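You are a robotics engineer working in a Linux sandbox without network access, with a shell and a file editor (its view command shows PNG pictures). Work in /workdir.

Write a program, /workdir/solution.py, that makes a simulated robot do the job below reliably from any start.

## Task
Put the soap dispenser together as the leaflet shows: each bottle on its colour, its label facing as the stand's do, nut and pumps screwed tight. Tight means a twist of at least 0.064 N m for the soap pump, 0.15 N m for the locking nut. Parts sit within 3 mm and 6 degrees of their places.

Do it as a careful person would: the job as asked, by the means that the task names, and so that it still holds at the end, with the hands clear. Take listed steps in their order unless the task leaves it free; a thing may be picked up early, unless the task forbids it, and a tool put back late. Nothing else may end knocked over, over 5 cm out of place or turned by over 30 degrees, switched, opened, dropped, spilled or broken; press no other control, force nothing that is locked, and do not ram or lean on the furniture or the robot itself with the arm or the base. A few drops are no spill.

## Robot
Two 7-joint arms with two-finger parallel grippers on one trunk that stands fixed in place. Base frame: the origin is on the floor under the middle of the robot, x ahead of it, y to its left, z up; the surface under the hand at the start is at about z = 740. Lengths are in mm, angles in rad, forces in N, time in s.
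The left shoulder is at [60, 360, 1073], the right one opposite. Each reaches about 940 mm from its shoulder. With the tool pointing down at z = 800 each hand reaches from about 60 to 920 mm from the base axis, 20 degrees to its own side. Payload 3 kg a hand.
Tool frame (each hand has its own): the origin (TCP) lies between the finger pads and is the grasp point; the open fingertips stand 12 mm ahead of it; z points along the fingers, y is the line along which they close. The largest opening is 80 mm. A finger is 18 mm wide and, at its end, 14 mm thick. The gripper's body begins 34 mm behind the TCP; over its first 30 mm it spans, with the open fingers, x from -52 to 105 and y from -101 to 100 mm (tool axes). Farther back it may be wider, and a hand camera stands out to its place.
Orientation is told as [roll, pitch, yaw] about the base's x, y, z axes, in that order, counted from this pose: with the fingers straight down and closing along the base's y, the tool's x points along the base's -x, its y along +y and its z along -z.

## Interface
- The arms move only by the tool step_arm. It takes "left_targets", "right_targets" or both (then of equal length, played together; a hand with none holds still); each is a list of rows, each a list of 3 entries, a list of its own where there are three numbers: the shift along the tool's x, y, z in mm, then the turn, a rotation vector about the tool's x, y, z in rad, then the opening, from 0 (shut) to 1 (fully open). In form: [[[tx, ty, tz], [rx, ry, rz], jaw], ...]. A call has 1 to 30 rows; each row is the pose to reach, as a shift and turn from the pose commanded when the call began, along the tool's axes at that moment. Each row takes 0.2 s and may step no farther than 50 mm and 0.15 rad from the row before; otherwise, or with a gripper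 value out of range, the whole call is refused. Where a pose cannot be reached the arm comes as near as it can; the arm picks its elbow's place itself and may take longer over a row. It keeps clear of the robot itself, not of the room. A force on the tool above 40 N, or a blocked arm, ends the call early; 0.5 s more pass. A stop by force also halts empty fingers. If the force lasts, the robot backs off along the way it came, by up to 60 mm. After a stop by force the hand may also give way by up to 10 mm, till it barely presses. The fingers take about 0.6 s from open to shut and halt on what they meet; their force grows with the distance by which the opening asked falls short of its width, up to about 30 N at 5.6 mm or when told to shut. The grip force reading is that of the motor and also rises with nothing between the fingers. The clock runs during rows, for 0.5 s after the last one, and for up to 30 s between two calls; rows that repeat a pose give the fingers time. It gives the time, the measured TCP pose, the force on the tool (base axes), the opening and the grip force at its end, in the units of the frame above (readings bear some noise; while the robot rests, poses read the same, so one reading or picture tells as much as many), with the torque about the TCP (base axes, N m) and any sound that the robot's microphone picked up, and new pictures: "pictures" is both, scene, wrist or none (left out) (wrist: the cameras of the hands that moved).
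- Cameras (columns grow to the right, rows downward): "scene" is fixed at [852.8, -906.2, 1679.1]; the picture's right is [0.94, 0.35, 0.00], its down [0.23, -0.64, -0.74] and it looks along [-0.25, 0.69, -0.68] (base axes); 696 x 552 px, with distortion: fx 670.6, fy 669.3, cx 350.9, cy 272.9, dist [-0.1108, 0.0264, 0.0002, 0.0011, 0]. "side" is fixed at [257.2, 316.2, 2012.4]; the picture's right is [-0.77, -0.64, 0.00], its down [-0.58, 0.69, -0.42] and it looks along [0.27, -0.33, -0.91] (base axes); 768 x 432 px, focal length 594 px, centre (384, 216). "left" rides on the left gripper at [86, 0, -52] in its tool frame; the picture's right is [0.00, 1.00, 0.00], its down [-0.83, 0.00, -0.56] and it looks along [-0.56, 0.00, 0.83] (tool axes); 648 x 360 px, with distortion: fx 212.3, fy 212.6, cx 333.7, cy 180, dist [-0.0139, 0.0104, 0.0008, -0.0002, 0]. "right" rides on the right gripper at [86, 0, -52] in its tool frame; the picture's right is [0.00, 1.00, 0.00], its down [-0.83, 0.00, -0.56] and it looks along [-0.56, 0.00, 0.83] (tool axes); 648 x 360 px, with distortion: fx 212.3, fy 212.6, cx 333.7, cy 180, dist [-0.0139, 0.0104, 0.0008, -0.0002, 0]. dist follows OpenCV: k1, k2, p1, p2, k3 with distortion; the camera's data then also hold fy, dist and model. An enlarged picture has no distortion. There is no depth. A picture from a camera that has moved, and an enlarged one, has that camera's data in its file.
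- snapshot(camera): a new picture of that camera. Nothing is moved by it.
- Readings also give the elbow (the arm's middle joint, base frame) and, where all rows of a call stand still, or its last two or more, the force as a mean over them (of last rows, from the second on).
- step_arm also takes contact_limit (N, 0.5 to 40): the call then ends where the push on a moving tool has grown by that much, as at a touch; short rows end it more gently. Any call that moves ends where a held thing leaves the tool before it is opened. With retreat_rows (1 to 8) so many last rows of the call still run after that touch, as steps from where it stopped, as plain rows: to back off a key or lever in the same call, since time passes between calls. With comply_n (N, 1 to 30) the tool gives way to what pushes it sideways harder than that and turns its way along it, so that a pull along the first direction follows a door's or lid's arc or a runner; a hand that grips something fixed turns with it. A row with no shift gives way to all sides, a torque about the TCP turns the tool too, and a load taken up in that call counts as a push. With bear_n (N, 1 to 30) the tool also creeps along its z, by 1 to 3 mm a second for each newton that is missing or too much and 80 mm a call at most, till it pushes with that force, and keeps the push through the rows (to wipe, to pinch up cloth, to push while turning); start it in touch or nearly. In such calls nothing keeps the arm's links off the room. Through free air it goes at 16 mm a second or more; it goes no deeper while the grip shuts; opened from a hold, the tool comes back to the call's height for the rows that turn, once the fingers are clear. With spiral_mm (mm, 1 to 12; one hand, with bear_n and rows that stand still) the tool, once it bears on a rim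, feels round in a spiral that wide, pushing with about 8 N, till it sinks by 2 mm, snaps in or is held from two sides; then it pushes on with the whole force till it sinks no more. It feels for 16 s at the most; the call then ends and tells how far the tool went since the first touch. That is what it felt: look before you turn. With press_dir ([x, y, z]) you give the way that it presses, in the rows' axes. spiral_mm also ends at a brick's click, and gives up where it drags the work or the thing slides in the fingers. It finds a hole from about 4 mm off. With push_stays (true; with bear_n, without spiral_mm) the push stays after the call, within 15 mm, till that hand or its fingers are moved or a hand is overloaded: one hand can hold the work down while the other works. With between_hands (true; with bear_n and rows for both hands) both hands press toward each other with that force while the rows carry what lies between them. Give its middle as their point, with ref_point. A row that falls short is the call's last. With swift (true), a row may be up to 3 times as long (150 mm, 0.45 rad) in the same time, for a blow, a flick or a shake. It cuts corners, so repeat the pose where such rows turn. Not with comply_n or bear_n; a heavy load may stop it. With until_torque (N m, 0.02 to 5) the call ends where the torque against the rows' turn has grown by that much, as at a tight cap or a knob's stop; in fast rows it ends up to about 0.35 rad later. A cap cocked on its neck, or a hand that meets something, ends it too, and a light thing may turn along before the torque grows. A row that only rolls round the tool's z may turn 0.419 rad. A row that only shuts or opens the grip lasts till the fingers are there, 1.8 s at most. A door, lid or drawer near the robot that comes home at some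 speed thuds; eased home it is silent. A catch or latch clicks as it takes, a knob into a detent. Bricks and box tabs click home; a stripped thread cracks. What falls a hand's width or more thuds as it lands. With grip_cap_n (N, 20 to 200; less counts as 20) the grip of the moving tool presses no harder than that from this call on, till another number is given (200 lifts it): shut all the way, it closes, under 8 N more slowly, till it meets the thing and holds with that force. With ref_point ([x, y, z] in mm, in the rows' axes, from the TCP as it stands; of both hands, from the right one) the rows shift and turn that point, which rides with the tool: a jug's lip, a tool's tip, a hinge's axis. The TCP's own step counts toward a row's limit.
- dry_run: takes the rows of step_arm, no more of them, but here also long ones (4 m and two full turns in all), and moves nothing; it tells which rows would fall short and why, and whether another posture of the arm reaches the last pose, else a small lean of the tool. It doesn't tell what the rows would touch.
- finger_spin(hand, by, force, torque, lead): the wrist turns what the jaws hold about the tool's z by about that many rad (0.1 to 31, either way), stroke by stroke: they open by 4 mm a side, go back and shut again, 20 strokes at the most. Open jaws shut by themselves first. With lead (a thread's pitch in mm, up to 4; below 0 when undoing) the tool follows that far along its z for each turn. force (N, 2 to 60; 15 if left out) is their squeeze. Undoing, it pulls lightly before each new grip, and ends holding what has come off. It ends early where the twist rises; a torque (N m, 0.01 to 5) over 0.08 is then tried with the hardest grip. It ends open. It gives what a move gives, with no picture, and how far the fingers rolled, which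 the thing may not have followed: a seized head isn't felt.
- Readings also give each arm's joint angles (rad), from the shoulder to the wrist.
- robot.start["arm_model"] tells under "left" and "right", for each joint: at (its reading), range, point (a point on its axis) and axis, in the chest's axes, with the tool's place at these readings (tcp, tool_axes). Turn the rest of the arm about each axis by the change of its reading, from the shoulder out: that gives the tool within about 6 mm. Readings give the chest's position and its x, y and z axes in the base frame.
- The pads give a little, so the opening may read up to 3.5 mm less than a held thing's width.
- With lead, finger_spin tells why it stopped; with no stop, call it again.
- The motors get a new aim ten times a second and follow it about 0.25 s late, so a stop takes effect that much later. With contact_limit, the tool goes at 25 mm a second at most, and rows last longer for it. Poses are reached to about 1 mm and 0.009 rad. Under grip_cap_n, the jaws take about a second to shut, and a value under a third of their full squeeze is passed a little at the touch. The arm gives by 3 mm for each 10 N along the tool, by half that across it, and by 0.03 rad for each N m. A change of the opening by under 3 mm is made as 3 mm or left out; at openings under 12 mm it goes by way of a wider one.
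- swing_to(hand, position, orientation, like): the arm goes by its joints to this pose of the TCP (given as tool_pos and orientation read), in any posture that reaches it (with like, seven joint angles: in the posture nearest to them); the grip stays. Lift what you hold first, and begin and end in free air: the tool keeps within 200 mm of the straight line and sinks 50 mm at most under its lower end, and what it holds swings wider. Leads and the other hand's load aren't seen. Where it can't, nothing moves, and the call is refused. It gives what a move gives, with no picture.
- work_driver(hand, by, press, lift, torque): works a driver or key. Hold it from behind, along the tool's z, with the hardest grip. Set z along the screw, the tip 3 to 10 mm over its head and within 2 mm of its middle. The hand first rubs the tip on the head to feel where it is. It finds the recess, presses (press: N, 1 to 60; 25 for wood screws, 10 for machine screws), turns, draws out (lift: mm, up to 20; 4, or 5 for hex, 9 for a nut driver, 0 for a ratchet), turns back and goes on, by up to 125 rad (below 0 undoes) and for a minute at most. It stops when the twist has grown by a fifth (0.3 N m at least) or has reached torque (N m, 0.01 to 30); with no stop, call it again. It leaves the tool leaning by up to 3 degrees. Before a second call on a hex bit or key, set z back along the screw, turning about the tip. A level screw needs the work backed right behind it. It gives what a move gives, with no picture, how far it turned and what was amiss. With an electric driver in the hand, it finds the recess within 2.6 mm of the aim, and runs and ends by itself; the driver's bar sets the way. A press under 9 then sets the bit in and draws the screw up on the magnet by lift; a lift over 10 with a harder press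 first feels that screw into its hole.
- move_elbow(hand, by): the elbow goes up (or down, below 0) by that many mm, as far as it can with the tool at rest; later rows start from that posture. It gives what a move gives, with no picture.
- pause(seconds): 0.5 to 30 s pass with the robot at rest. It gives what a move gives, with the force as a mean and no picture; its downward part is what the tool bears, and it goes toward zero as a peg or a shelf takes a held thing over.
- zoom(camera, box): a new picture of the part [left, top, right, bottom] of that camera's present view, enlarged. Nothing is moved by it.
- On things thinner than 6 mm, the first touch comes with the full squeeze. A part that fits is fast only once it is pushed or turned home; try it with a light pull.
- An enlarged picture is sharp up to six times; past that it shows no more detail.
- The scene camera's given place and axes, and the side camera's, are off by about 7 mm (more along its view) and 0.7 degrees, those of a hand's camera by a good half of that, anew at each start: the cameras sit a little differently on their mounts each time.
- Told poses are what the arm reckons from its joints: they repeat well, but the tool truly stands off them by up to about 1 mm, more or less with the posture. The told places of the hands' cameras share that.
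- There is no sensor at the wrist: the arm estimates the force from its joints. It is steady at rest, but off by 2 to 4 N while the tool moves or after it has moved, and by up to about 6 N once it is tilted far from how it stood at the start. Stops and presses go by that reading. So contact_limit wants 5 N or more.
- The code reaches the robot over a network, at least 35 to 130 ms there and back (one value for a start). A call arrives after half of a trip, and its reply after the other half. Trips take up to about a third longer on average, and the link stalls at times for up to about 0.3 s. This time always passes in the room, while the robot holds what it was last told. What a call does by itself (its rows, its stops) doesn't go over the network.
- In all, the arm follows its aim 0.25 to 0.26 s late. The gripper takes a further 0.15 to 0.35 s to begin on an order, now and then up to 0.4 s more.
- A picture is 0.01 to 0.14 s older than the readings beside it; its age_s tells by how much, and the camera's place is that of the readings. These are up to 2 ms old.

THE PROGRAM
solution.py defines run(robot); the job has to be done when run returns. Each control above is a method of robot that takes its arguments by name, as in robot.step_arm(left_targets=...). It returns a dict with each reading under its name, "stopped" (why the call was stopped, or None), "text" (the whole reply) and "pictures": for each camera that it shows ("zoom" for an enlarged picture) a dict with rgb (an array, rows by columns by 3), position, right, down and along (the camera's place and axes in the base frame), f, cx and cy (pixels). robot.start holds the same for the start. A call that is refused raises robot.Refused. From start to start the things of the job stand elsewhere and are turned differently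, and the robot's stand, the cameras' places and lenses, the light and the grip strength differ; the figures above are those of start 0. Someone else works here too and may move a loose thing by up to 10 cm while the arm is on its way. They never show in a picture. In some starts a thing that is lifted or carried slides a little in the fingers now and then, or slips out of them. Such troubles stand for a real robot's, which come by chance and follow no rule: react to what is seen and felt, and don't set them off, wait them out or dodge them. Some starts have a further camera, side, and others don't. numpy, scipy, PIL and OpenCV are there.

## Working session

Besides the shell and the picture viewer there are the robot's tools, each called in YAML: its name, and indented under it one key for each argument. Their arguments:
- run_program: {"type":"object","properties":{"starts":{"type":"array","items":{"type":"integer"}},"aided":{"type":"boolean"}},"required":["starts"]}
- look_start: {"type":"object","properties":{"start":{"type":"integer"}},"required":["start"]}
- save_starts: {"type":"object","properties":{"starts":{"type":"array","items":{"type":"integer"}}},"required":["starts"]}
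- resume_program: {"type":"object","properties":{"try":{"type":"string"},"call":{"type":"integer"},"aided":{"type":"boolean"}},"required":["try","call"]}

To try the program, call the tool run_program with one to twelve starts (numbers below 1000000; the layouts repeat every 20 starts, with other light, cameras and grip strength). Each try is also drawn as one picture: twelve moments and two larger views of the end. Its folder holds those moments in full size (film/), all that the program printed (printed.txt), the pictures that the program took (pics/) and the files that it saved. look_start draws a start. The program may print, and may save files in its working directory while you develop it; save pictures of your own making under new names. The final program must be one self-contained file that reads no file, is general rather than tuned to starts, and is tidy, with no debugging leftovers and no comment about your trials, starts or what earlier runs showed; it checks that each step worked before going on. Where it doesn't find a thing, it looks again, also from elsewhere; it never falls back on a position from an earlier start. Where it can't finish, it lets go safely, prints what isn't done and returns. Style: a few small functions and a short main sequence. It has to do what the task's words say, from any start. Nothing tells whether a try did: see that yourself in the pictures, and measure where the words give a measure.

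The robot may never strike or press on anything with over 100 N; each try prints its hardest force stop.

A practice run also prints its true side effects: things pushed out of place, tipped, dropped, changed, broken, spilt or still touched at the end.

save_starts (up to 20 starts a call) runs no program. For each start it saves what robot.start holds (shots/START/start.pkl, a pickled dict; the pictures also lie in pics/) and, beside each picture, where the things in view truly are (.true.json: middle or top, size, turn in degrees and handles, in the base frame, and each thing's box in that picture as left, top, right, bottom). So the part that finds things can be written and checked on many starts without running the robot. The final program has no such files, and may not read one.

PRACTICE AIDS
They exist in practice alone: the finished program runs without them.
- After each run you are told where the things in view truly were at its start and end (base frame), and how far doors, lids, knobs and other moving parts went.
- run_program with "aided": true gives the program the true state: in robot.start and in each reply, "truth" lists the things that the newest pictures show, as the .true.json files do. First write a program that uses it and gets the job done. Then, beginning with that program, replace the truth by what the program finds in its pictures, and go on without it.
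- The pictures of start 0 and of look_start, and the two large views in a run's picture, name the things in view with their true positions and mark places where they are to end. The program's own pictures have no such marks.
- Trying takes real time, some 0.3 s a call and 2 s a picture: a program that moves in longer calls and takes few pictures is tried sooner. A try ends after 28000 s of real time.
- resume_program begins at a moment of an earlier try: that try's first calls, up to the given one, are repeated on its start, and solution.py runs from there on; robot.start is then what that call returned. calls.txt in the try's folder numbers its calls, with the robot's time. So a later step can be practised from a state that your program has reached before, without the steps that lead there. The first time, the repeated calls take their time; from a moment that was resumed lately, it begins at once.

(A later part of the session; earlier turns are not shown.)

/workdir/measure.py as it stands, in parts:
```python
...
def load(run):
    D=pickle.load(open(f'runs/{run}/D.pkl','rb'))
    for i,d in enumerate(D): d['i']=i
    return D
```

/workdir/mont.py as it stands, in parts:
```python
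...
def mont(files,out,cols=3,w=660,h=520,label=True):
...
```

```bash
cd /workdir && ls && cat src/a_geometry.py && cat src/d_arm.py
```

```text
ex_lib.py
m1.py
m2.py
m3.py
m4.py
measure.py
mont.py
pics
runs
shots
solution.py
src
start0
v
v18.pkl
"""Assemble the soap dispenser: bottles, locking bar, nut, pumps. Lengths in mm, angles in rad."""
import itertools
from dataclasses import dataclass, field

import cv2
import numpy as np
from scipy import ndimage
from scipy.spatial.transform import Rotation

# ---------------------------------------------------------------- geometry

X, Y, Z = np.eye(3)
QUARTER = np.pi / 2


def pose(at=(0, 0, 0), turn=(0, 0, 0)):
    """4x4 poses from positions and rotation vectors; both may be batches."""
    at, turn = np.broadcast_arrays(np.array(at, float), np.array(turn, float))
    T = np.zeros(at.shape[:-1] + (4, 4))
    T[..., :3, :3] = Rotation.from_rotvec(turn.reshape(-1, 3).copy()).as_matrix().reshape(at.shape + (3,))
    T[..., :3, 3], T[..., 3, 3] = at, 1
    return T


def spun(axis, angle):
    return pose(turn=np.multiply.outer(angle, axis))


def inverse(T):
    return np.linalg.inv(T)


def turn_of(R):
    return Rotation.from_matrix(R[..., :3, :3]).as_rotvec()


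def carry(T, points):
    return points @ np.swapaxes(T[..., :3, :3], -1, -2) + T[..., None, :3, 3]


def point(T, local):
    return T[..., :3, :3] @ np.array(local, float) + T[..., :3, 3]


def nudged(T, step, pivot=(0, 0, 0)):
    """T shifted and turned (base axes) about a point of its own."""
    middle = point(T, pivot)
    return pose(middle + step[..., :3], step[..., 3:]) @ pose(-middle) @ T


def wrapped(angle):
    return (angle + np.pi) % (2 * np.pi) - np.pi


def length(v):
    return np.linalg.norm(v, axis=-1)


def unit(v):
    return v / np.maximum(length(v), 1e-9)[..., None]


def block(a, b, z0, z1, x=0, y=0, r=0):
    """An upright prism of half widths a and b, its upright edges rounded by r."""
    return x, y, z0, z1, a, b, r


def rod(r, z0, z1, x=0, y=0):
    return block(r, r, z0, z1, x, y, r)


def distance(points, bodies):
    """Signed distance from points to the nearest of the bodies, each a pose and its prisms."""
    best = np.full(points.shape[:-1], 1e3, np.float32)
    for T, prisms in bodies:
        px, py, pz = np.moveaxis(((points - T[:3, 3]) @ T[:3, :3]).astype(np.float32), -1, 0).copy()
        for x, y, z0, z1, a, b, r in prisms:
            u, v = abs(px - x) - (a - r), abs(py - y) - (b - r)
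            side = np.sqrt(u.clip(0) ** 2 + v.clip(0) ** 2) + np.maximum(u, v).clip(None, 0) - r
            end = np.maximum(z0 - pz, pz - z1)
            gap = np.sqrt(side.clip(0) ** 2 + end.clip(0) ** 2) + np.maximum(side, end).clip(None, 0)
            best = np.minimum(best, gap)
    return best


def first_hit(origin, rays, bodies, grow=-0.7):
    """How many ray lengths from the origin each ray meets one of the bodies."""
    best = np.full(len(rays), np.inf)
    for T, prisms in bodies:
        start, way = (origin - T[:3, 3]) @ T[:3, :3], (rays @ T[:3, :3]).T + 1e-9
        for x, y, z0, z1, a, b, r in prisms:
            o = start - (x, y, (z0 + z1) / 2)
            rounding = 0 if r == a else 0.3 * r
            half = np.maximum(np.array([a - rounding, b - rounding, (z1 - z0) / 2]) + grow, 0.1)
            mid, reach = -o[:, None] / way, half[:, None] / abs(way)
            near, far = (mid - reach).max(0), (mid + reach).min(0)
            if r == a:
                flat = way[0] ** 2 + way[1] ** 2
                mid = -(o[:2] @ way[:2]) / flat
                square = mid ** 2 - (o[:2] @ o[:2] - half[0] ** 2) / flat
                reach = np.sign(square) * np.sqrt(abs(square))
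                near, far = np.maximum(near, mid - reach), np.minimum(far, mid + reach)
            best = np.where((near < far) & (near > 0), np.minimum(best, near), best)
    return best


# ---------------------------------------------------------------- kinematics

class Chain:
    """Forward and inverse kinematics of one arm, for batches of postures."""

    def __init__(self, model, chest):
        self.zero = np.array(model["at"])
        self.low, self.high = np.array(model["range"]).T
        self.points = carry(chest, np.array(model["point"] + [model["tcp"]]))
        self.axes = unit(np.array(model["axis"])) @ chest[:3, :3].T
        self.tool = chest[:3, :3] @ Rotation.from_matrix(np.array(model["tool_axes"]).T).as_matrix()

    def forward(self, q):
        """The tool's poses, and the joints' points and axes."""
        R, at = np.tile(np.eye(3), (len(q), 1, 1)), np.tile(self.points[0], (len(q), 1))
        points, axes = [], []
        for axis, link, angle in zip(self.axes, np.diff(self.points, axis=0), (q - self.zero).T[..., None, None]):
            points.append(at)
            axes.append(R @ axis)
            K = np.cross(np.eye(3), axis)
            R = R @ (np.eye(3) + np.sin(angle) * K + (1 - np.cos(angle)) * (K @ K))
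            at = at + R @ link
        T = np.tile(np.eye(4), (len(q), 1, 1))
        T[:, :3, :3], T[:, :3, 3] = R @ self.tool, at
        return T, np.stack(points, 1), np.stack(axes, 1)

    def follow(self, q, goals, steps=8, relax=0.0):
        """The postures that q leads to at the goals, and their room to the joints' ends (-1: out of reach)."""
        low = np.maximum(self.low, [-9, -9, -9, 0.5, -9, -9, -9])
        high = np.minimum(self.high, [9, 9, 9, 9, 9, 2.6, 9])
        for step in range(steps + 1):
            T, points, axes = self.forward(q)
            turn = np.cross(T[:, :3, :3], goals[:, :3, :3], axis=1).sum(2) / 2
            facing = (T[:, :3, :3] * goals[:, :3, :3]).sum((1, 2)) > 1
            error = np.c_[(goals[:, :3, 3] - T[:, :3, 3]) / 300, np.where(facing[:, None], turn, unit(turn))]
            if step == steps:
                return q, np.where(length(error) < 0.004, np.minimum(q - low, high - q).min(1), -1)
            J = np.concatenate([np.cross(axes, T[:, None, :3, 3] - points) / 300, axes], 2)
            ease = np.exp(3 * (low - q)) - np.exp(3 * (q - high)) - 0.15 * q * [0, 0, 1, 0, 0.3, 0, 0]
            ease *= relax * (step < steps - 4)
            error -= np.einsum("nji,nj->ni", J, ease)
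            move = ease + (J @ np.linalg.solve(np.swapaxes(J, 1, 2) @ J + 0.003 * np.eye(6), error[..., None]))[..., 0]
            q = np.clip(q + move / np.maximum(1, abs(move).max(1) / 0.5)[:, None], low, high)

    def solve(self, goals):
        """A roomy, elbow-up posture for each goal."""
        way = goals[:, :3, 3] - 150 * goals[:, :3, 2] - self.points[0]
        bearing, sense = np.arctan2(way[:, 1], way[:, 0]), self.axes[0, 2]
        heading = np.arctan2(-goals[:, 1, 0] - goals[:, 0, 1], goals[:, 1, 1] - goals[:, 0, 0])
        middle = (self.low[6] + self.high[6]) / 2
        seed = np.tile([0, 0.3, 0, 2.0, 0, 0.9, 0.0], (len(goals), 1))
        seed[:, 0] = sense * bearing
        seed[:, 6] = middle + wrapped(sense * (bearing - heading) - middle)
        q, room = self.follow(seed, goals, 20, 0.5)
        for elbow in (0.9, -0.9):
            cramped = np.flatnonzero(room < 0.3)
            other, more = self.follow(seed[cramped] + [elbow, 0.3, -elbow, 0, 0, 0, 0], goals[cramped], 20, 0.5)
            better = more > room[cramped]
            q[cramped[better]], room[cramped[better]] = other[better], more[better]
        return q, room
```

```bash
cd /workdir && cat solution.py && cat measure.py && cat ex_lib.py && cat mont.py
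```

```text
"""Assemble the soap dispenser: bottles, locking bar, nut, pumps. Lengths in mm, angles in rad."""
import itertools
from dataclasses import dataclass, field

import cv2
import numpy as np
from scipy import ndimage
from scipy.spatial.transform import Rotation

# ---------------------------------------------------------------- geometry

X, Y, Z = np.eye(3)
QUARTER = np.pi / 2


def pose(at=(0, 0, 0), turn=(0, 0, 0)):
    """4x4 poses from positions and rotation vectors; both may be batches."""
    at, turn = np.broadcast_arrays(np.array(at, float), np.array(turn, float))
    T = np.zeros(at.shape[:-1] + (4, 4))
    T[..., :3, :3] = Rotation.from_rotvec(turn.reshape(-1, 3).copy()).as_matrix().reshape(at.shape + (3,))
    T[..., :3, 3], T[..., 3, 3] = at, 1
    return T


def spun(axis, angle):
    return pose(turn=np.multiply.outer(angle, axis))


def inverse(T):
    return np.linalg.inv(T)


def turn_of(R):
    return Rotation.from_matrix(R[..., :3, :3]).as_rotvec()


def carry(T, points):
    return points @ np.swapaxes(T[..., :3, :3], -1, -2) + T[..., None, :3, 3]


def point(T, local):
    return T[..., :3, :3] @ np.array(local, float) + T[..., :3, 3]


def nudged(T, step, pivot=(0, 0, 0)):
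    """T shifted and turned (base axes) about a point of its own."""
    middle = point(T, pivot)
    return pose(middle + step[..., :3], step[..., 3:]) @ pose(-middle) @ T


def wrapped(angle):
    return (angle + np.pi) % (2 * np.pi) - np.pi


def length(v):
    return np.linalg.norm(v, axis=-1)


def unit(v):
    return v / np.maximum(length(v), 1e-9)[..., None]


def block(a, b, z0, z1, x=0, y=0, r=0):
    """An upright prism of half widths a and b, its upright edges rounded by r."""
    return x, y, z0, z1, a, b, r


def rod(r, z0, z1, x=0, y=0):
    return block(r, r, z0, z1, x, y, r)


def distance(points, bodies):
    """Signed distance from points to the nearest of the bodies, each a pose and its prisms."""
    best = np.full(points.shape[:-1], 1e3, np.float32)
    for T, prisms in bodies:
        px, py, pz = np.moveaxis(((points - T[:3, 3]) @ T[:3, :3]).astype(np.float32), -1, 0).copy()
        for x, y, z0, z1, a, b, r in prisms:
            u, v = abs(px - x) - (a - r), abs(py - y) - (b - r)
            side = np.sqrt(u.clip(0) ** 2 + v.clip(0) ** 2) + np.maximum(u, v).clip(None, 0) - r
            end = np.maximum(z0 - pz, pz - z1)
            gap = np.sqrt(side.clip(0) ** 2 + end.clip(0) ** 2) + np.maximum(side, end).clip(None, 0)
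            best = np.minimum(best, gap)
    return best


def first_hit(origin, rays, bodies, grow=-0.7):
    """How many ray lengths from the origin each ray meets one of the bodies."""
    best = np.full(len(rays), np.inf)
    for T, prisms in bodies:
        start, way = (origin - T[:3, 3]) @ T[:3, :3], (rays @ T[:3, :3]).T + 1e-9
        for x, y, z0, z1, a, b, r in prisms:
            o = start - (x, y, (z0 + z1) / 2)
            rounding = 0 if r == a else 0.3 * r
            half = np.maximum(np.array([a - rounding, b - rounding, (z1 - z0) / 2]) + grow, 0.1)
            mid, reach = -o[:, None] / way, half[:, None] / abs(way)
            near, far = (mid - reach).max(0), (mid + reach).min(0)
            if r == a:
                flat = way[0] ** 2 + way[1] ** 2
                mid = -(o[:2] @ way[:2]) / flat
                square = mid ** 2 - (o[:2] @ o[:2] - half[0] ** 2) / flat
                reach = np.sign(square) * np.sqrt(abs(square))
                near, far = np.maximum(near, mid - reach), np.minimum(far, mid + reach)
            best = np.where((near < far) & (near > 0), np.minimum(best, near), best)
    return best


# ---------------------------------------------------------------- kinematics

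class Chain:
    """Forward and inverse kinematics of one arm, for batches of postures."""

    def __init__(self, model, chest):
        self.zero = np.array(model["at"])
        self.low, self.high = np.array(model["range"]).T
        self.points = carry(chest, np.array(model["point"] + [model["tcp"]]))
        self.axes = unit(np.array(model["axis"])) @ chest[:3, :3].T
        self.tool = chest[:3, :3] @ Rotation.from_matrix(np.array(model["tool_axes"]).T).as_matrix()

    def forward(self, q):
        """The tool's poses, and the joints' points and axes."""
        R, at = np.tile(np.eye(3), (len(q), 1, 1)), np.tile(self.points[0], (len(q), 1))
        points, axes = [], []
        for axis, link, angle in zip(self.axes, np.diff(self.points, axis=0), (q - self.zero).T[..., None, None]):
            points.append(at)
            axes.append(R @ axis)
            K = np.cross(np.eye(3), axis)
            R = R @ (np.eye(3) + np.sin(angle) * K + (1 - np.cos(angle)) * (K @ K))
            at = at + R @ link
        T = np.tile(np.eye(4), (len(q), 1, 1))
        T[:, :3, :3], T[:, :3, 3] = R @ self.tool, at
        return T, np.stack(points, 1), np.stack(axes, 1)

    def follow(self, q, goals, steps=8, relax=0.0):
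        """The postures that q leads to at the goals, and their room to the joints' ends (-1: out of reach)."""
        low = np.maximum(self.low, [-9, -9, -9, 0.5, -9, -9, -9])
        high = np.minimum(self.high, [9, 9, 9, 9, 9, 2.6, 9])
        for step in range(steps + 1):
            T, points, axes = self.forward(q)
            turn = np.cross(T[:, :3, :3], goals[:, :3, :3], axis=1).sum(2) / 2
            facing = (T[:, :3, :3] * goals[:, :3, :3]).sum((1, 2)) > 1
            error = np.c_[(goals[:, :3, 3] - T[:, :3, 3]) / 300, np.where(facing[:, None], turn, unit(turn))]
            if step == steps:
                return q, np.where(length(error) < 0.004, np.minimum(q - low, high - q).min(1), -1)
            J = np.concatenate([np.cross(axes, T[:, None, :3, 3] - points) / 300, axes], 2)
            ease = np.exp(3 * (low - q)) - np.exp(3 * (q - high)) - 0.15 * q * [0, 0, 1, 0, 0.3, 0, 0]
            ease *= relax * (step < steps - 4)
            error -= np.einsum("nji,nj->ni", J, ease)
            move = ease + (J @ np.linalg.solve(np.swapaxes(J, 1, 2) @ J + 0.003 * np.eye(6), error[..., None]))[..., 0]
            q = np.clip(q + move / np.maximum(1, abs(move).max(1) / 0.5)[:, None], low, high)

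    def solve(self, goals):
        """A roomy, elbow-up posture for each goal."""
        way = goals[:, :3, 3] - 150 * goals[:, :3, 2] - self.points[0]
        bearing, sense = np.arctan2(way[:, 1], way[:, 0]), self.axes[0, 2]
        heading = np.arctan2(-goals[:, 1, 0] - goals[:, 0, 1], goals[:, 1, 1] - goals[:, 0, 0])
        middle = (self.low[6] + self.high[6]) / 2
        seed = np.tile([0, 0.3, 0, 2.0, 0, 0.9, 0.0], (len(goals), 1))
        seed[:, 0] = sense * bearing
        seed[:, 6] = middle + wrapped(sense * (bearing - heading) - middle)
        q, room = self.follow(seed, goals, 20, 0.5)
        for elbow in (0.9, -0.9):
            cramped = np.flatnonzero(room < 0.3)
            other, more = self.follow(seed[cramped] + [elbow, 0.3, -elbow, 0, 0, 0, 0], goals[cramped], 20, 0.5)
            better = more > room[cramped]
            q[cramped[better]], room[cramped[better]] = other[better], more[better]
        return q, room
import numpy as np, cv2, pickle, time
from scipy.spatial.transform import Rotation as Rot
R0=np.diag([-1.,1,-1])
def Rrpy(o): return Rot.from_euler('xyz',o).as_matrix()@R0
def rpy(R): return Rot.from_matrix(R@R0.T).as_euler('xyz')
def proj(p,X):
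    d=np.array(X,float)-p['position']; z=d@p['along']
    x,y=d@p['right']/z,d@p['down']/z
    k=p.get('dist',np.zeros(5)); r=x*x+y*y; s=1+k[0]*r+k[1]*r*r
    return p['cx']+p['f']*x*s,p['cy']+p['f']*y*s
class B:
    def __init__(s,robot):
        s.r=robot; s.last=robot.start; s.jaw={'left':1,'right':1}
    def pose(s,h): return np.array(s.last[h+'_tool_pos']),Rrpy(s.last[h+'_orientation'])
    def go(s,h,p=None,R=None,jaw=None,v=40,w=.14,hold=0,show=False,**kw):
        p0,Ra=s.pose(h)
        p=p0 if p is None else np.array(p,float); R=Ra if R is None else R
        if jaw is not None: s.jaw[h]=jaw
        d=Ra.T@(p-p0); rv=Rot.from_matrix(Ra.T@R).as_rotvec()
        n=int(max(1,np.ceil(np.linalg.norm(d)/v),np.ceil(np.linalg.norm(rv)/w)))
        m=min(n,30-hold)
        rows=[[(d*i/n).tolist(),(rv*i/n).tolist(),s.jaw[h]] for i in range(1,m+1)]
        rows+=[rows[-1]]*hold
        s.last=s.r.step_arm(**{h+'_targets':rows},**kw)
        if show or "out of reach" in s.last['text']: print(s.brief(h))
        if m<n and not s.last['stopped']: return s.go(h,p,R,jaw,v,w,hold,show,**kw)
        return s.last
    def brief(s,h):
        o='left' if h=='right' else 'right'
        return ' | '.join(l for l in s.last['text'].split('\n') if not l.startswith((o,'chest',h+'_elbow')))
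    def snap(s,h):
        s.pic=s.r.snapshot(camera=h)['pictures'][h]; return s.pic
    def zoom(s,cam,X,k):
        u,v=proj(s.pic,X); H,W=s.pic['rgb'].shape[:2]
        w,h=W/k,H/k
        l=np.clip(u-w/2,0,W-w); t=np.clip(v-h/2,0,H-h)
        return s.r.zoom(camera=cam,box=[int(l),int(t),int(l+w),int(t+h)])['pictures']['zoom']
    def aim(s,h,X,dist,az,el):
        "camera at dist from X, looking at azimuth az, el below the horizon"
        R=Rrpy([0,-(np.radians(55.9)-el),az])
        al=R@np.array([-.56,0,.83]); c=np.array(X)-al*dist
        s.go(h,c-R@np.array([86,0,-52.]),R); return s.snap(h)
    def say(b,t,h):
        r=b.last; extra=[l[:230] for l in r['text'].split('\n') if not l.startswith(('left_','right_','chest','time')) and 'joints allow' not in l]
        print(t,r['time_s'],r[h+'_tool_pos'],r[h+'_orientation'],'F',r[h+'_contact_force'],'T',r[h+'_torque'],'w',r[h+'_grip_width'],extra)
    def yaw(b,h,p,a):
        b.last=b.r.swing_to(hand=h,position=list(p),orientation=[0,0,np.radians(a)],like=[.3,0,0,2.2,0,1,.3+np.radians(a)*(1 if h=='left' else -1)])
    def truth(b,name,cam='side'):
        print('   ',[(t['centre'],t['yaw'],t['tilt']) for t in b.r.snapshot(camera=cam)['truth'] if name in t['name']])
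def run(robot):
    b=B(robot); L=[]
    S=np.array([t['centre'] for t in robot.start['truth'] if t['name']=='dispenser work board'][0])*[1,1,0]+[30,0,0]
    ch={h:Chain(robot.start['arm_model'][h],pose(robot.start['chest position'])) for h in('left','right')}
    def swing(h,p,R):
        T=np.eye(4);T[:3,:3]=R;T[:3,3]=p;q,m=ch[h].solve(T[None])
        try: b.last=robot.swing_to(hand=h,position=list(p),orientation=list(rpy(R)),like=q[0].tolist())
        except robot.Refused as e: print(h,p,m,str(e)[:200])
        if abs(q[0]-b.last[h+'_joint angles']).max()>.5: print('other',q.round(1),b.last[h+'_joint angles'])
    def shots(h,i,boxes):
        for box in boxes:
            r=robot.zoom(camera=h,box=box); p=dict(r['pictures']['zoom']); del p['rgb']
            L.append(dict(p,hand=h,station=i,box=box,truth=r['truth'],pos=b.last[h+'_tool_pos'],ori=b.last[h+'_orientation'],width=b.last[h+'_grip_width']))
    swing('right',[330,-560,1080],Rrpy([0,0,.5]))
    for h,s in(('left',1),('right',-1)):
        for i,(x,y,z,az,tilt) in enumerate(((-280,60,1160,0,0),(-200,260,1160,0,0),(0,120,1160,90,0),(20,480,1160,-90,0),(40,170,1160,-170,0),(-10,110,1050,-90,0),(-190,20,1020,0,20))):
            R=Rrpy([0,-np.radians(tilt),np.radians(s*az)])
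            swing(h,S+[x,s*y,z]-R@[86,0,-52],R)
            shots(h,i,[[0,0,648,360],[118,0,550,240]]+([[118+216*u,120*v,334+216*u,120+120*v] for v in(0,1) for u in(0,1)] if i<5 else [])+([[172,180,496,360]] if i in(2,3,5) else []))
        swing(h,[330,s*560,1080],Rrpy([0,0,-s*.5]))
    pickle.dump(L,open('L.pkl','wb'))
exec(open('src/a_geometry.py').read())
import pickle,sys
from mont import mont
def outline(pr,z,n=8):
    x,y,_,_,a,b,r=pr; P=[];Tn=[]
    if r==a:
        t=np.linspace(0,2*np.pi,32,endpoint=False)
        return np.c_[x+r*np.cos(t),y+r*np.sin(t),z+0*t],np.c_[-np.sin(t),np.cos(t),0*t]
    s=np.linspace(-.9,.9,14)
    for k in(-1,1):
        P+=[np.c_[x+s*(a-r),y+k*b+0*s,z+0*s],np.c_[x+k*a+0*s,y+s*(b-r),z+0*s]];Tn+=[np.tile(X,(14,1)),np.tile(Y,(14,1))]
    return np.vstack(P),np.vstack(Tn)
def edges(T,prs,eye):
    e=point(inverse(T),eye);P=[];Tn=[]
    for pr in prs:
        x,y,z0,z1,a,b,r=pr
        for z in ([z0] if z0 is z1 else [z0,z1]):
            p,t=outline(pr,z);P.append(p);Tn.append(t)
        if z0 is not z1:
            zz=z0+(z1-z0)*np.linspace(.1,.9,12)
            for i,j in([(0,0)] if r==a else [(1,1),(1,-1),(-1,1),(-1,-1)]):
                c=np.array([x+i*(a-r),y+j*(b-r),0]);n=unit(np.cross(Z,e-c))
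                for k in((-1,1) if r else (0,)):
                    P.append(c+k*r*n+np.outer(zz,Z));Tn.append(np.tile(Z,(12,1)))
    return carry(T,np.vstack(P)),np.vstack(Tn)@T[:3,:3].T
def cam(d,v):
    T=np.eye(4);T[:3,:3]=np.c_[d['right'],d['down'],d['along']];T[:3,3]=d['position']
    h=d['hand'][0]
    T=T@pose([v[h+str(i)] for i in range(3)],[v[h+str(i)]/300 for i in range(3,6)])
    k='v%d'%d['i']
    if k+'x' in v: T=pose([v[k+c] for c in 'xyz'])@T
    return T
def prj(d,v,P):
    q=carry(inverse(cam(d,v)),P); return q[:,:2]/q[:,2:]*d['f']*(1+v.get('f'+d['hand'][0],0)/300)+[d['cx']+v.get('pc',0),d['cy']+v.get('pc',0)]
def solve(D,model,v,prior,sched=(8,6,4,3,2,1.5,1.2,1,1),out=None):
    v0=dict(v);keys=list(prior)
    def pts(d,v):
        eye=cam(d,v)[:3,3];E=[edges(T,s+m,eye) for T,s,m in model(v)]
        return np.vstack([e[0] for e in E]),np.vstack([e[1] for e in E]),eye
    for sg in sched:
        A=[];B=[];ims=[]
        for d in D:
            P,Tn,eye=pts(d,v);uv=prj(d,v,P);t=unit(prj(d,v,P+Tn*.1)-uv);n=np.c_[-t[:,1],t[:,0]]
            ok=(first_hit(eye,P-eye,[(T,s) for T,s,m in model(v)],-.2)>1)&(uv>3).all(1)&(uv<[644,356]).all(1)
            im=cv2.GaussianBlur(np.sqrt(d['rgb'].astype('float32'))*16,(0,0),max(.8,sg/4))
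            s=np.arange(-3*sg-1,3*sg+1.1,.5);g=(uv[ok,None]+s[:,None]*n[ok,None]).astype('float32')
            pr=cv2.remap(im,g[...,0],g[...,1],cv2.INTER_LINEAR,borderMode=cv2.BORDER_REPLICATE);e=length(pr[:,2:]-pr[:,:-2])**2;s=s[1:-1]
            w=e*np.exp(-s**2/2/sg**2);r=(w@s)/(w.sum(1)+1e-9);W=np.sqrt(w.max(1)/(w.max(1)+40+.3*e.max(1)))
            J=[]
            for k in keys:
                u=dict(v);u[k]+=.01;J.append(((prj(d,u,pts(d,u)[0])-uv)*n).sum(1)[ok]/.01)
            A.append(np.array(J).T*W[:,None]);B.append(r*W)
            a=cv2.resize(d['rgb'][:,:,::-1],None,fx=1.5,fy=1.5)
            for p in uv[ok]: cv2.circle(a,tuple(np.round(((p+.5)*1.5-.5)*8).astype(int)),7,(0,0,255),-1,cv2.LINE_AA,3)
            ims.append(a)
        A=np.vstack(A)/sg;B=np.hstack(B)/sg;L=np.array([1/prior[k]**2 for k in keys])
        H=A.T@A+np.diag(L);dx=np.linalg.solve(H,A.T@B-L*np.array([v[k]-v0[k] for k in keys]))
        for k,x in zip(keys,dx): v[k]+=x*(1.5 if sg<2 else 1)
    print(' '.join(f'{k}={v[k]:.2f}' for k in keys),'rms',np.sqrt((B**2).mean()))
    if out: mont([ims[i] for i in out],'v/a.png',2,972,540)
    return v
def load(run):
    D=pickle.load(open(f'runs/{run}/D.pkl','rb'))
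    for i,d in enumerate(D): d['i']=i
    return D
import numpy as np, cv2, pickle, time
from scipy.spatial.transform import Rotation as Rot
R0=np.diag([-1.,1,-1])
def Rrpy(o): return Rot.from_euler('xyz',o).as_matrix()@R0
def rpy(R): return Rot.from_matrix(R@R0.T).as_euler('xyz')
def proj(p,X):
    d=np.array(X,float)-p['position']; z=d@p['along']
    x,y=d@p['right']/z,d@p['down']/z
    k=p.get('dist',np.zeros(5)); r=x*x+y*y; s=1+k[0]*r+k[1]*r*r
    return p['cx']+p['f']*x*s,p['cy']+p['f']*y*s
class B:
    def __init__(s,robot):
        s.r=robot; s.last=robot.start; s.jaw={'left':1,'right':1}
    def pose(s,h): return np.array(s.last[h+'_tool_pos']),Rrpy(s.last[h+'_orientation'])
    def go(s,h,p=None,R=None,jaw=None,v=40,w=.14,hold=0,show=False,**kw):
        p0,Ra=s.pose(h)
        p=p0 if p is None else np.array(p,float); R=Ra if R is None else R
        if jaw is not None: s.jaw[h]=jaw
        d=Ra.T@(p-p0); rv=Rot.from_matrix(Ra.T@R).as_rotvec()
        n=int(max(1,np.ceil(np.linalg.norm(d)/v),np.ceil(np.linalg.norm(rv)/w)))
        m=min(n,30-hold)
        rows=[[(d*i/n).tolist(),(rv*i/n).tolist(),s.jaw[h]] for i in range(1,m+1)]
        rows+=[rows[-1]]*hold
        s.last=s.r.step_arm(**{h+'_targets':rows},**kw)
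        if show or "out of reach" in s.last['text']: print(s.brief(h))
        if m<n and not s.last['stopped']: return s.go(h,p,R,jaw,v,w,hold,show,**kw)
        return s.last
    def brief(s,h):
        o='left' if h=='right' else 'right'
        return ' | '.join(l for l in s.last['text'].split('\n') if not l.startswith((o,'chest',h+'_elbow')))
    def snap(s,h):
        s.pic=s.r.snapshot(camera=h)['pictures'][h]; return s.pic
    def zoom(s,cam,X,k):
        u,v=proj(s.pic,X); H,W=s.pic['rgb'].shape[:2]
        w,h=W/k,H/k
        l=np.clip(u-w/2,0,W-w); t=np.clip(v-h/2,0,H-h)
        return s.r.zoom(camera=cam,box=[int(l),int(t),int(l+w),int(t+h)])['pictures']['zoom']
    def aim(s,h,X,dist,az,el):
        "camera at dist from X, looking at azimuth az, el below the horizon"
        R=Rrpy([0,-(np.radians(55.9)-el),az])
        al=R@np.array([-.56,0,.83]); c=np.array(X)-al*dist
        s.go(h,c-R@np.array([86,0,-52.]),R); return s.snap(h)
    def say(b,t,h):
        r=b.last; extra=[l[:230] for l in r['text'].split('\n') if not l.startswith(('left_','right_','chest','time')) and 'joints allow' not in l]
        print(t,r['time_s'],r[h+'_tool_pos'],r[h+'_orientation'],'F',r[h+'_contact_force'],'T',r[h+'_torque'],'w',r[h+'_grip_width'],extra)
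    def yaw(b,h,p,a):
        b.last=b.r.swing_to(hand=h,position=list(p),orientation=[0,0,np.radians(a)],like=[.3,0,0,2.2,0,1,.3+np.radians(a)*(1 if h=='left' else -1)])
    def truth(b,name,cam='side'):
        print('   ',[(t['centre'],t['yaw'],t['tilt']) for t in b.r.snapshot(camera=cam)['truth'] if name in t['name']])
import sys,cv2,numpy as np,os
def mont(files,out,cols=3,w=660,h=520,label=True):
    ims=[]
    for f in files:
        im=cv2.imread(f) if isinstance(f,str) else f
        k=min(w/im.shape[1],h/im.shape[0]); im=cv2.resize(im,None,fx=k,fy=k,interpolation=cv2.INTER_AREA if k<1 else cv2.INTER_CUBIC)
        if label and isinstance(f,str): cv2.putText(im,os.path.basename(f)[:-4],(5,18),0,.6,(0,0,255),2)
        ims.append(im)
    h=max(i.shape[0] for i in ims); w=max(i.shape[1] for i in ims)
    cs=[]
    for im in ims:
        c=np.zeros((h,w,3),np.uint8); c[:im.shape[0],:im.shape[1]]=im; cs.append(c)
    cols=min(cols,len(cs))
    while len(cs)%cols: cs.append(cs[0]*0)
    cv2.imwrite(out,np.vstack([np.hstack(cs[i:i+cols]) for i in range(0,len(cs),cols)]))
if __name__=='__main__':
    mont(sys.argv[4:],sys.argv[1],int(sys.argv[2]),int(sys.argv[3]),int(sys.argv[3]))
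```

```bash
cd /workdir && ls runs/013_start0 runs/013_start0/pics | head -100 && python3 - <<'E'
import pickle,glob
from mont import mont
L=pickle.load(open('runs/013_start0/L.pkl','rb'))
F=sorted(glob.glob('runs/013_start0/pics/*_zoom.png'))
print(len(L),len(F))
print({k:v for k,v in L[1].items()})
mont([f for f,l in zip(F,L) if l['box']==[0,0,648,360]],'v/a.png',3,648,360)
E
```

```text
runs/013_start0:
L.pkl
calls.txt
film
film.png
pics
printed.txt
solution.py

runs/013_start0/pics:
000_left.json
000_left.png
000_right.json
000_right.png
000_scene.json
000_scene.png
000_side.json
000_side.png
003_zoom.json
003_zoom.png
004_zoom.json
004_zoom.png
005_zoom.json
005_zoom.png
006_zoom.json
006_zoom.png
007_zoom.json
007_zoom.png
008_zoom.json
008_zoom.png
011_zoom.json
011_zoom.png
012_zoom.json
012_zoom.png
013_zoom.json
013_zoom.png
014_zoom.json
014_zoom.png
015_zoom.json
015_zoom.png
016_zoom.json
016_zoom.png
018_zoom.json
018_zoom.png
019_zoom.json
019_zoom.png
020_zoom.json
020_zoom.png
021_zoom.json
021_zoom.png
022_zoom.json
022_zoom.png
023_zoom.json
023_zoom.png
024_zoom.json
024_zoom.png
027_zoom.json
027_zoom.png
028_zoom.json
028_zoom.png
029_zoom.json
029_zoom.png
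030_zoom.json
030_zoom.png
031_zoom.json
031_zoom.png
032_zoom.json
032_zoom.png
033_zoom.json
033_zoom.png
035_zoom.json
035_zoom.png
036_zoom.json
036_zoom.png
037_zoom.json
037_zoom.png
038_zoom.json
038_zoom.png
039_zoom.json
039_zoom.png
040_zoom.json
040_zoom.png
043_zoom.json
043_zoom.png
044_zoom.json
044_zoom.png
045_zoom.json
045_zoom.png
047_zoom.json
047_zoom.png
048_zoom.json
048_zoom.png
052_zoom.json
052_zoom.png
053_zoom.json
053_zoom.png
054_zoom.json
054_zoom.png
055_zoom.json
055_zoom.png
74 74
{'position': array([ 373.9,   20. , 1162.4]), 'right': array([-0.0017,  1.    , -0.    ]), 'down': array([0.8273, 0.0014, 0.5617]), 'along': array([ 0.5617,  0.0009, -0.8273]), 'f': 316.6, 'cx': 323.3, 'cy': 269.8, 'age_s': 0.041, 'hand': 'left', 'station': 0, 'box': [118, 0, 550, 240], 'truth': [{'name': 'yellow dispenser bottle', 'centre': [670.0, 245.0, 811.0], 'size': [42.0, 42.0, 121.0], 'yaw': 125.0, 'tilt': 0, 'foot_top_z': [751.0, 872.0]}, {'name': 'blue dispenser bottle', 'centre': [376.0, -123.0, 761.0], 'size': [42.0, 42.0, 121.0], 'yaw': 19.0, 'tilt': 90, 'foot_top_z': [740.0, 782.0]}, {'name': 'green dispenser bottle', 'centre': [746.0, 110.0, 811.0], 'size': [42.0, 42.0, 121.0], 'yaw': -130.0, 'tilt': 0, 'foot_top_z': [751.0, 872.0]}, {'name': 'locking bar', 'centre': [535.0, -40.0, 758.0], 'size': [264.0, 52.0, 15.0], 'yaw': -90.0, 'tilt': 0, 'foot_top_z': [751.0, 766.0]}, {'name': 'soap pump', 'centre': [769.0, -301.0, 754.0], 'size': [30.0, 37.0, 116.0], 'yaw': 60.0, 'tilt': 90, 'foot_top_z': [736.0, 772.0]}, {'name': 'soap pump', 'centre': [662.0, -229.0, 812.0], 'size': [30.0, 37.0, 116.0], 'yaw': -143.0, 'tilt': 3, 'foot_top_z': [752.0, 871.0]}, {'name': 'soap pump', 'centre': [604.0, -302.0, 764.0], 'size': [30.0, 37.0, 116.0], 'yaw': 58.0,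 'tilt': 90, 'foot_top_z': [742.0, 786.0]}, {'name': 'locking nut', 'centre': [461.0, -271.0, 748.0], 'size': [25.0, 25.0, 17.0], 'yaw': 126.0, 'tilt': 0, 'foot_top_z': [740.0, 757.0]}, {'name': 'dispenser stand', 'centre': [655.0, -40.0, 813.0], 'size': [270.0, 80.0, 125.0], 'yaw': -90.0, 'tilt': 0, 'foot_top_z': [751.0, 876.0]}, {'name': 'dispenser work board', 'centre': [625.0, -40.0, 784.0], 'size': [580.0, 300.0, 89.0], 'yaw': -90.0, 'tilt': 0, 'foot_top_z': [740.0, 829.0]}], 'pos': [461.3, 19.7, 1108.4], 'ori': [0.0, -0.002, 0.0], 'width': 79.9}
```

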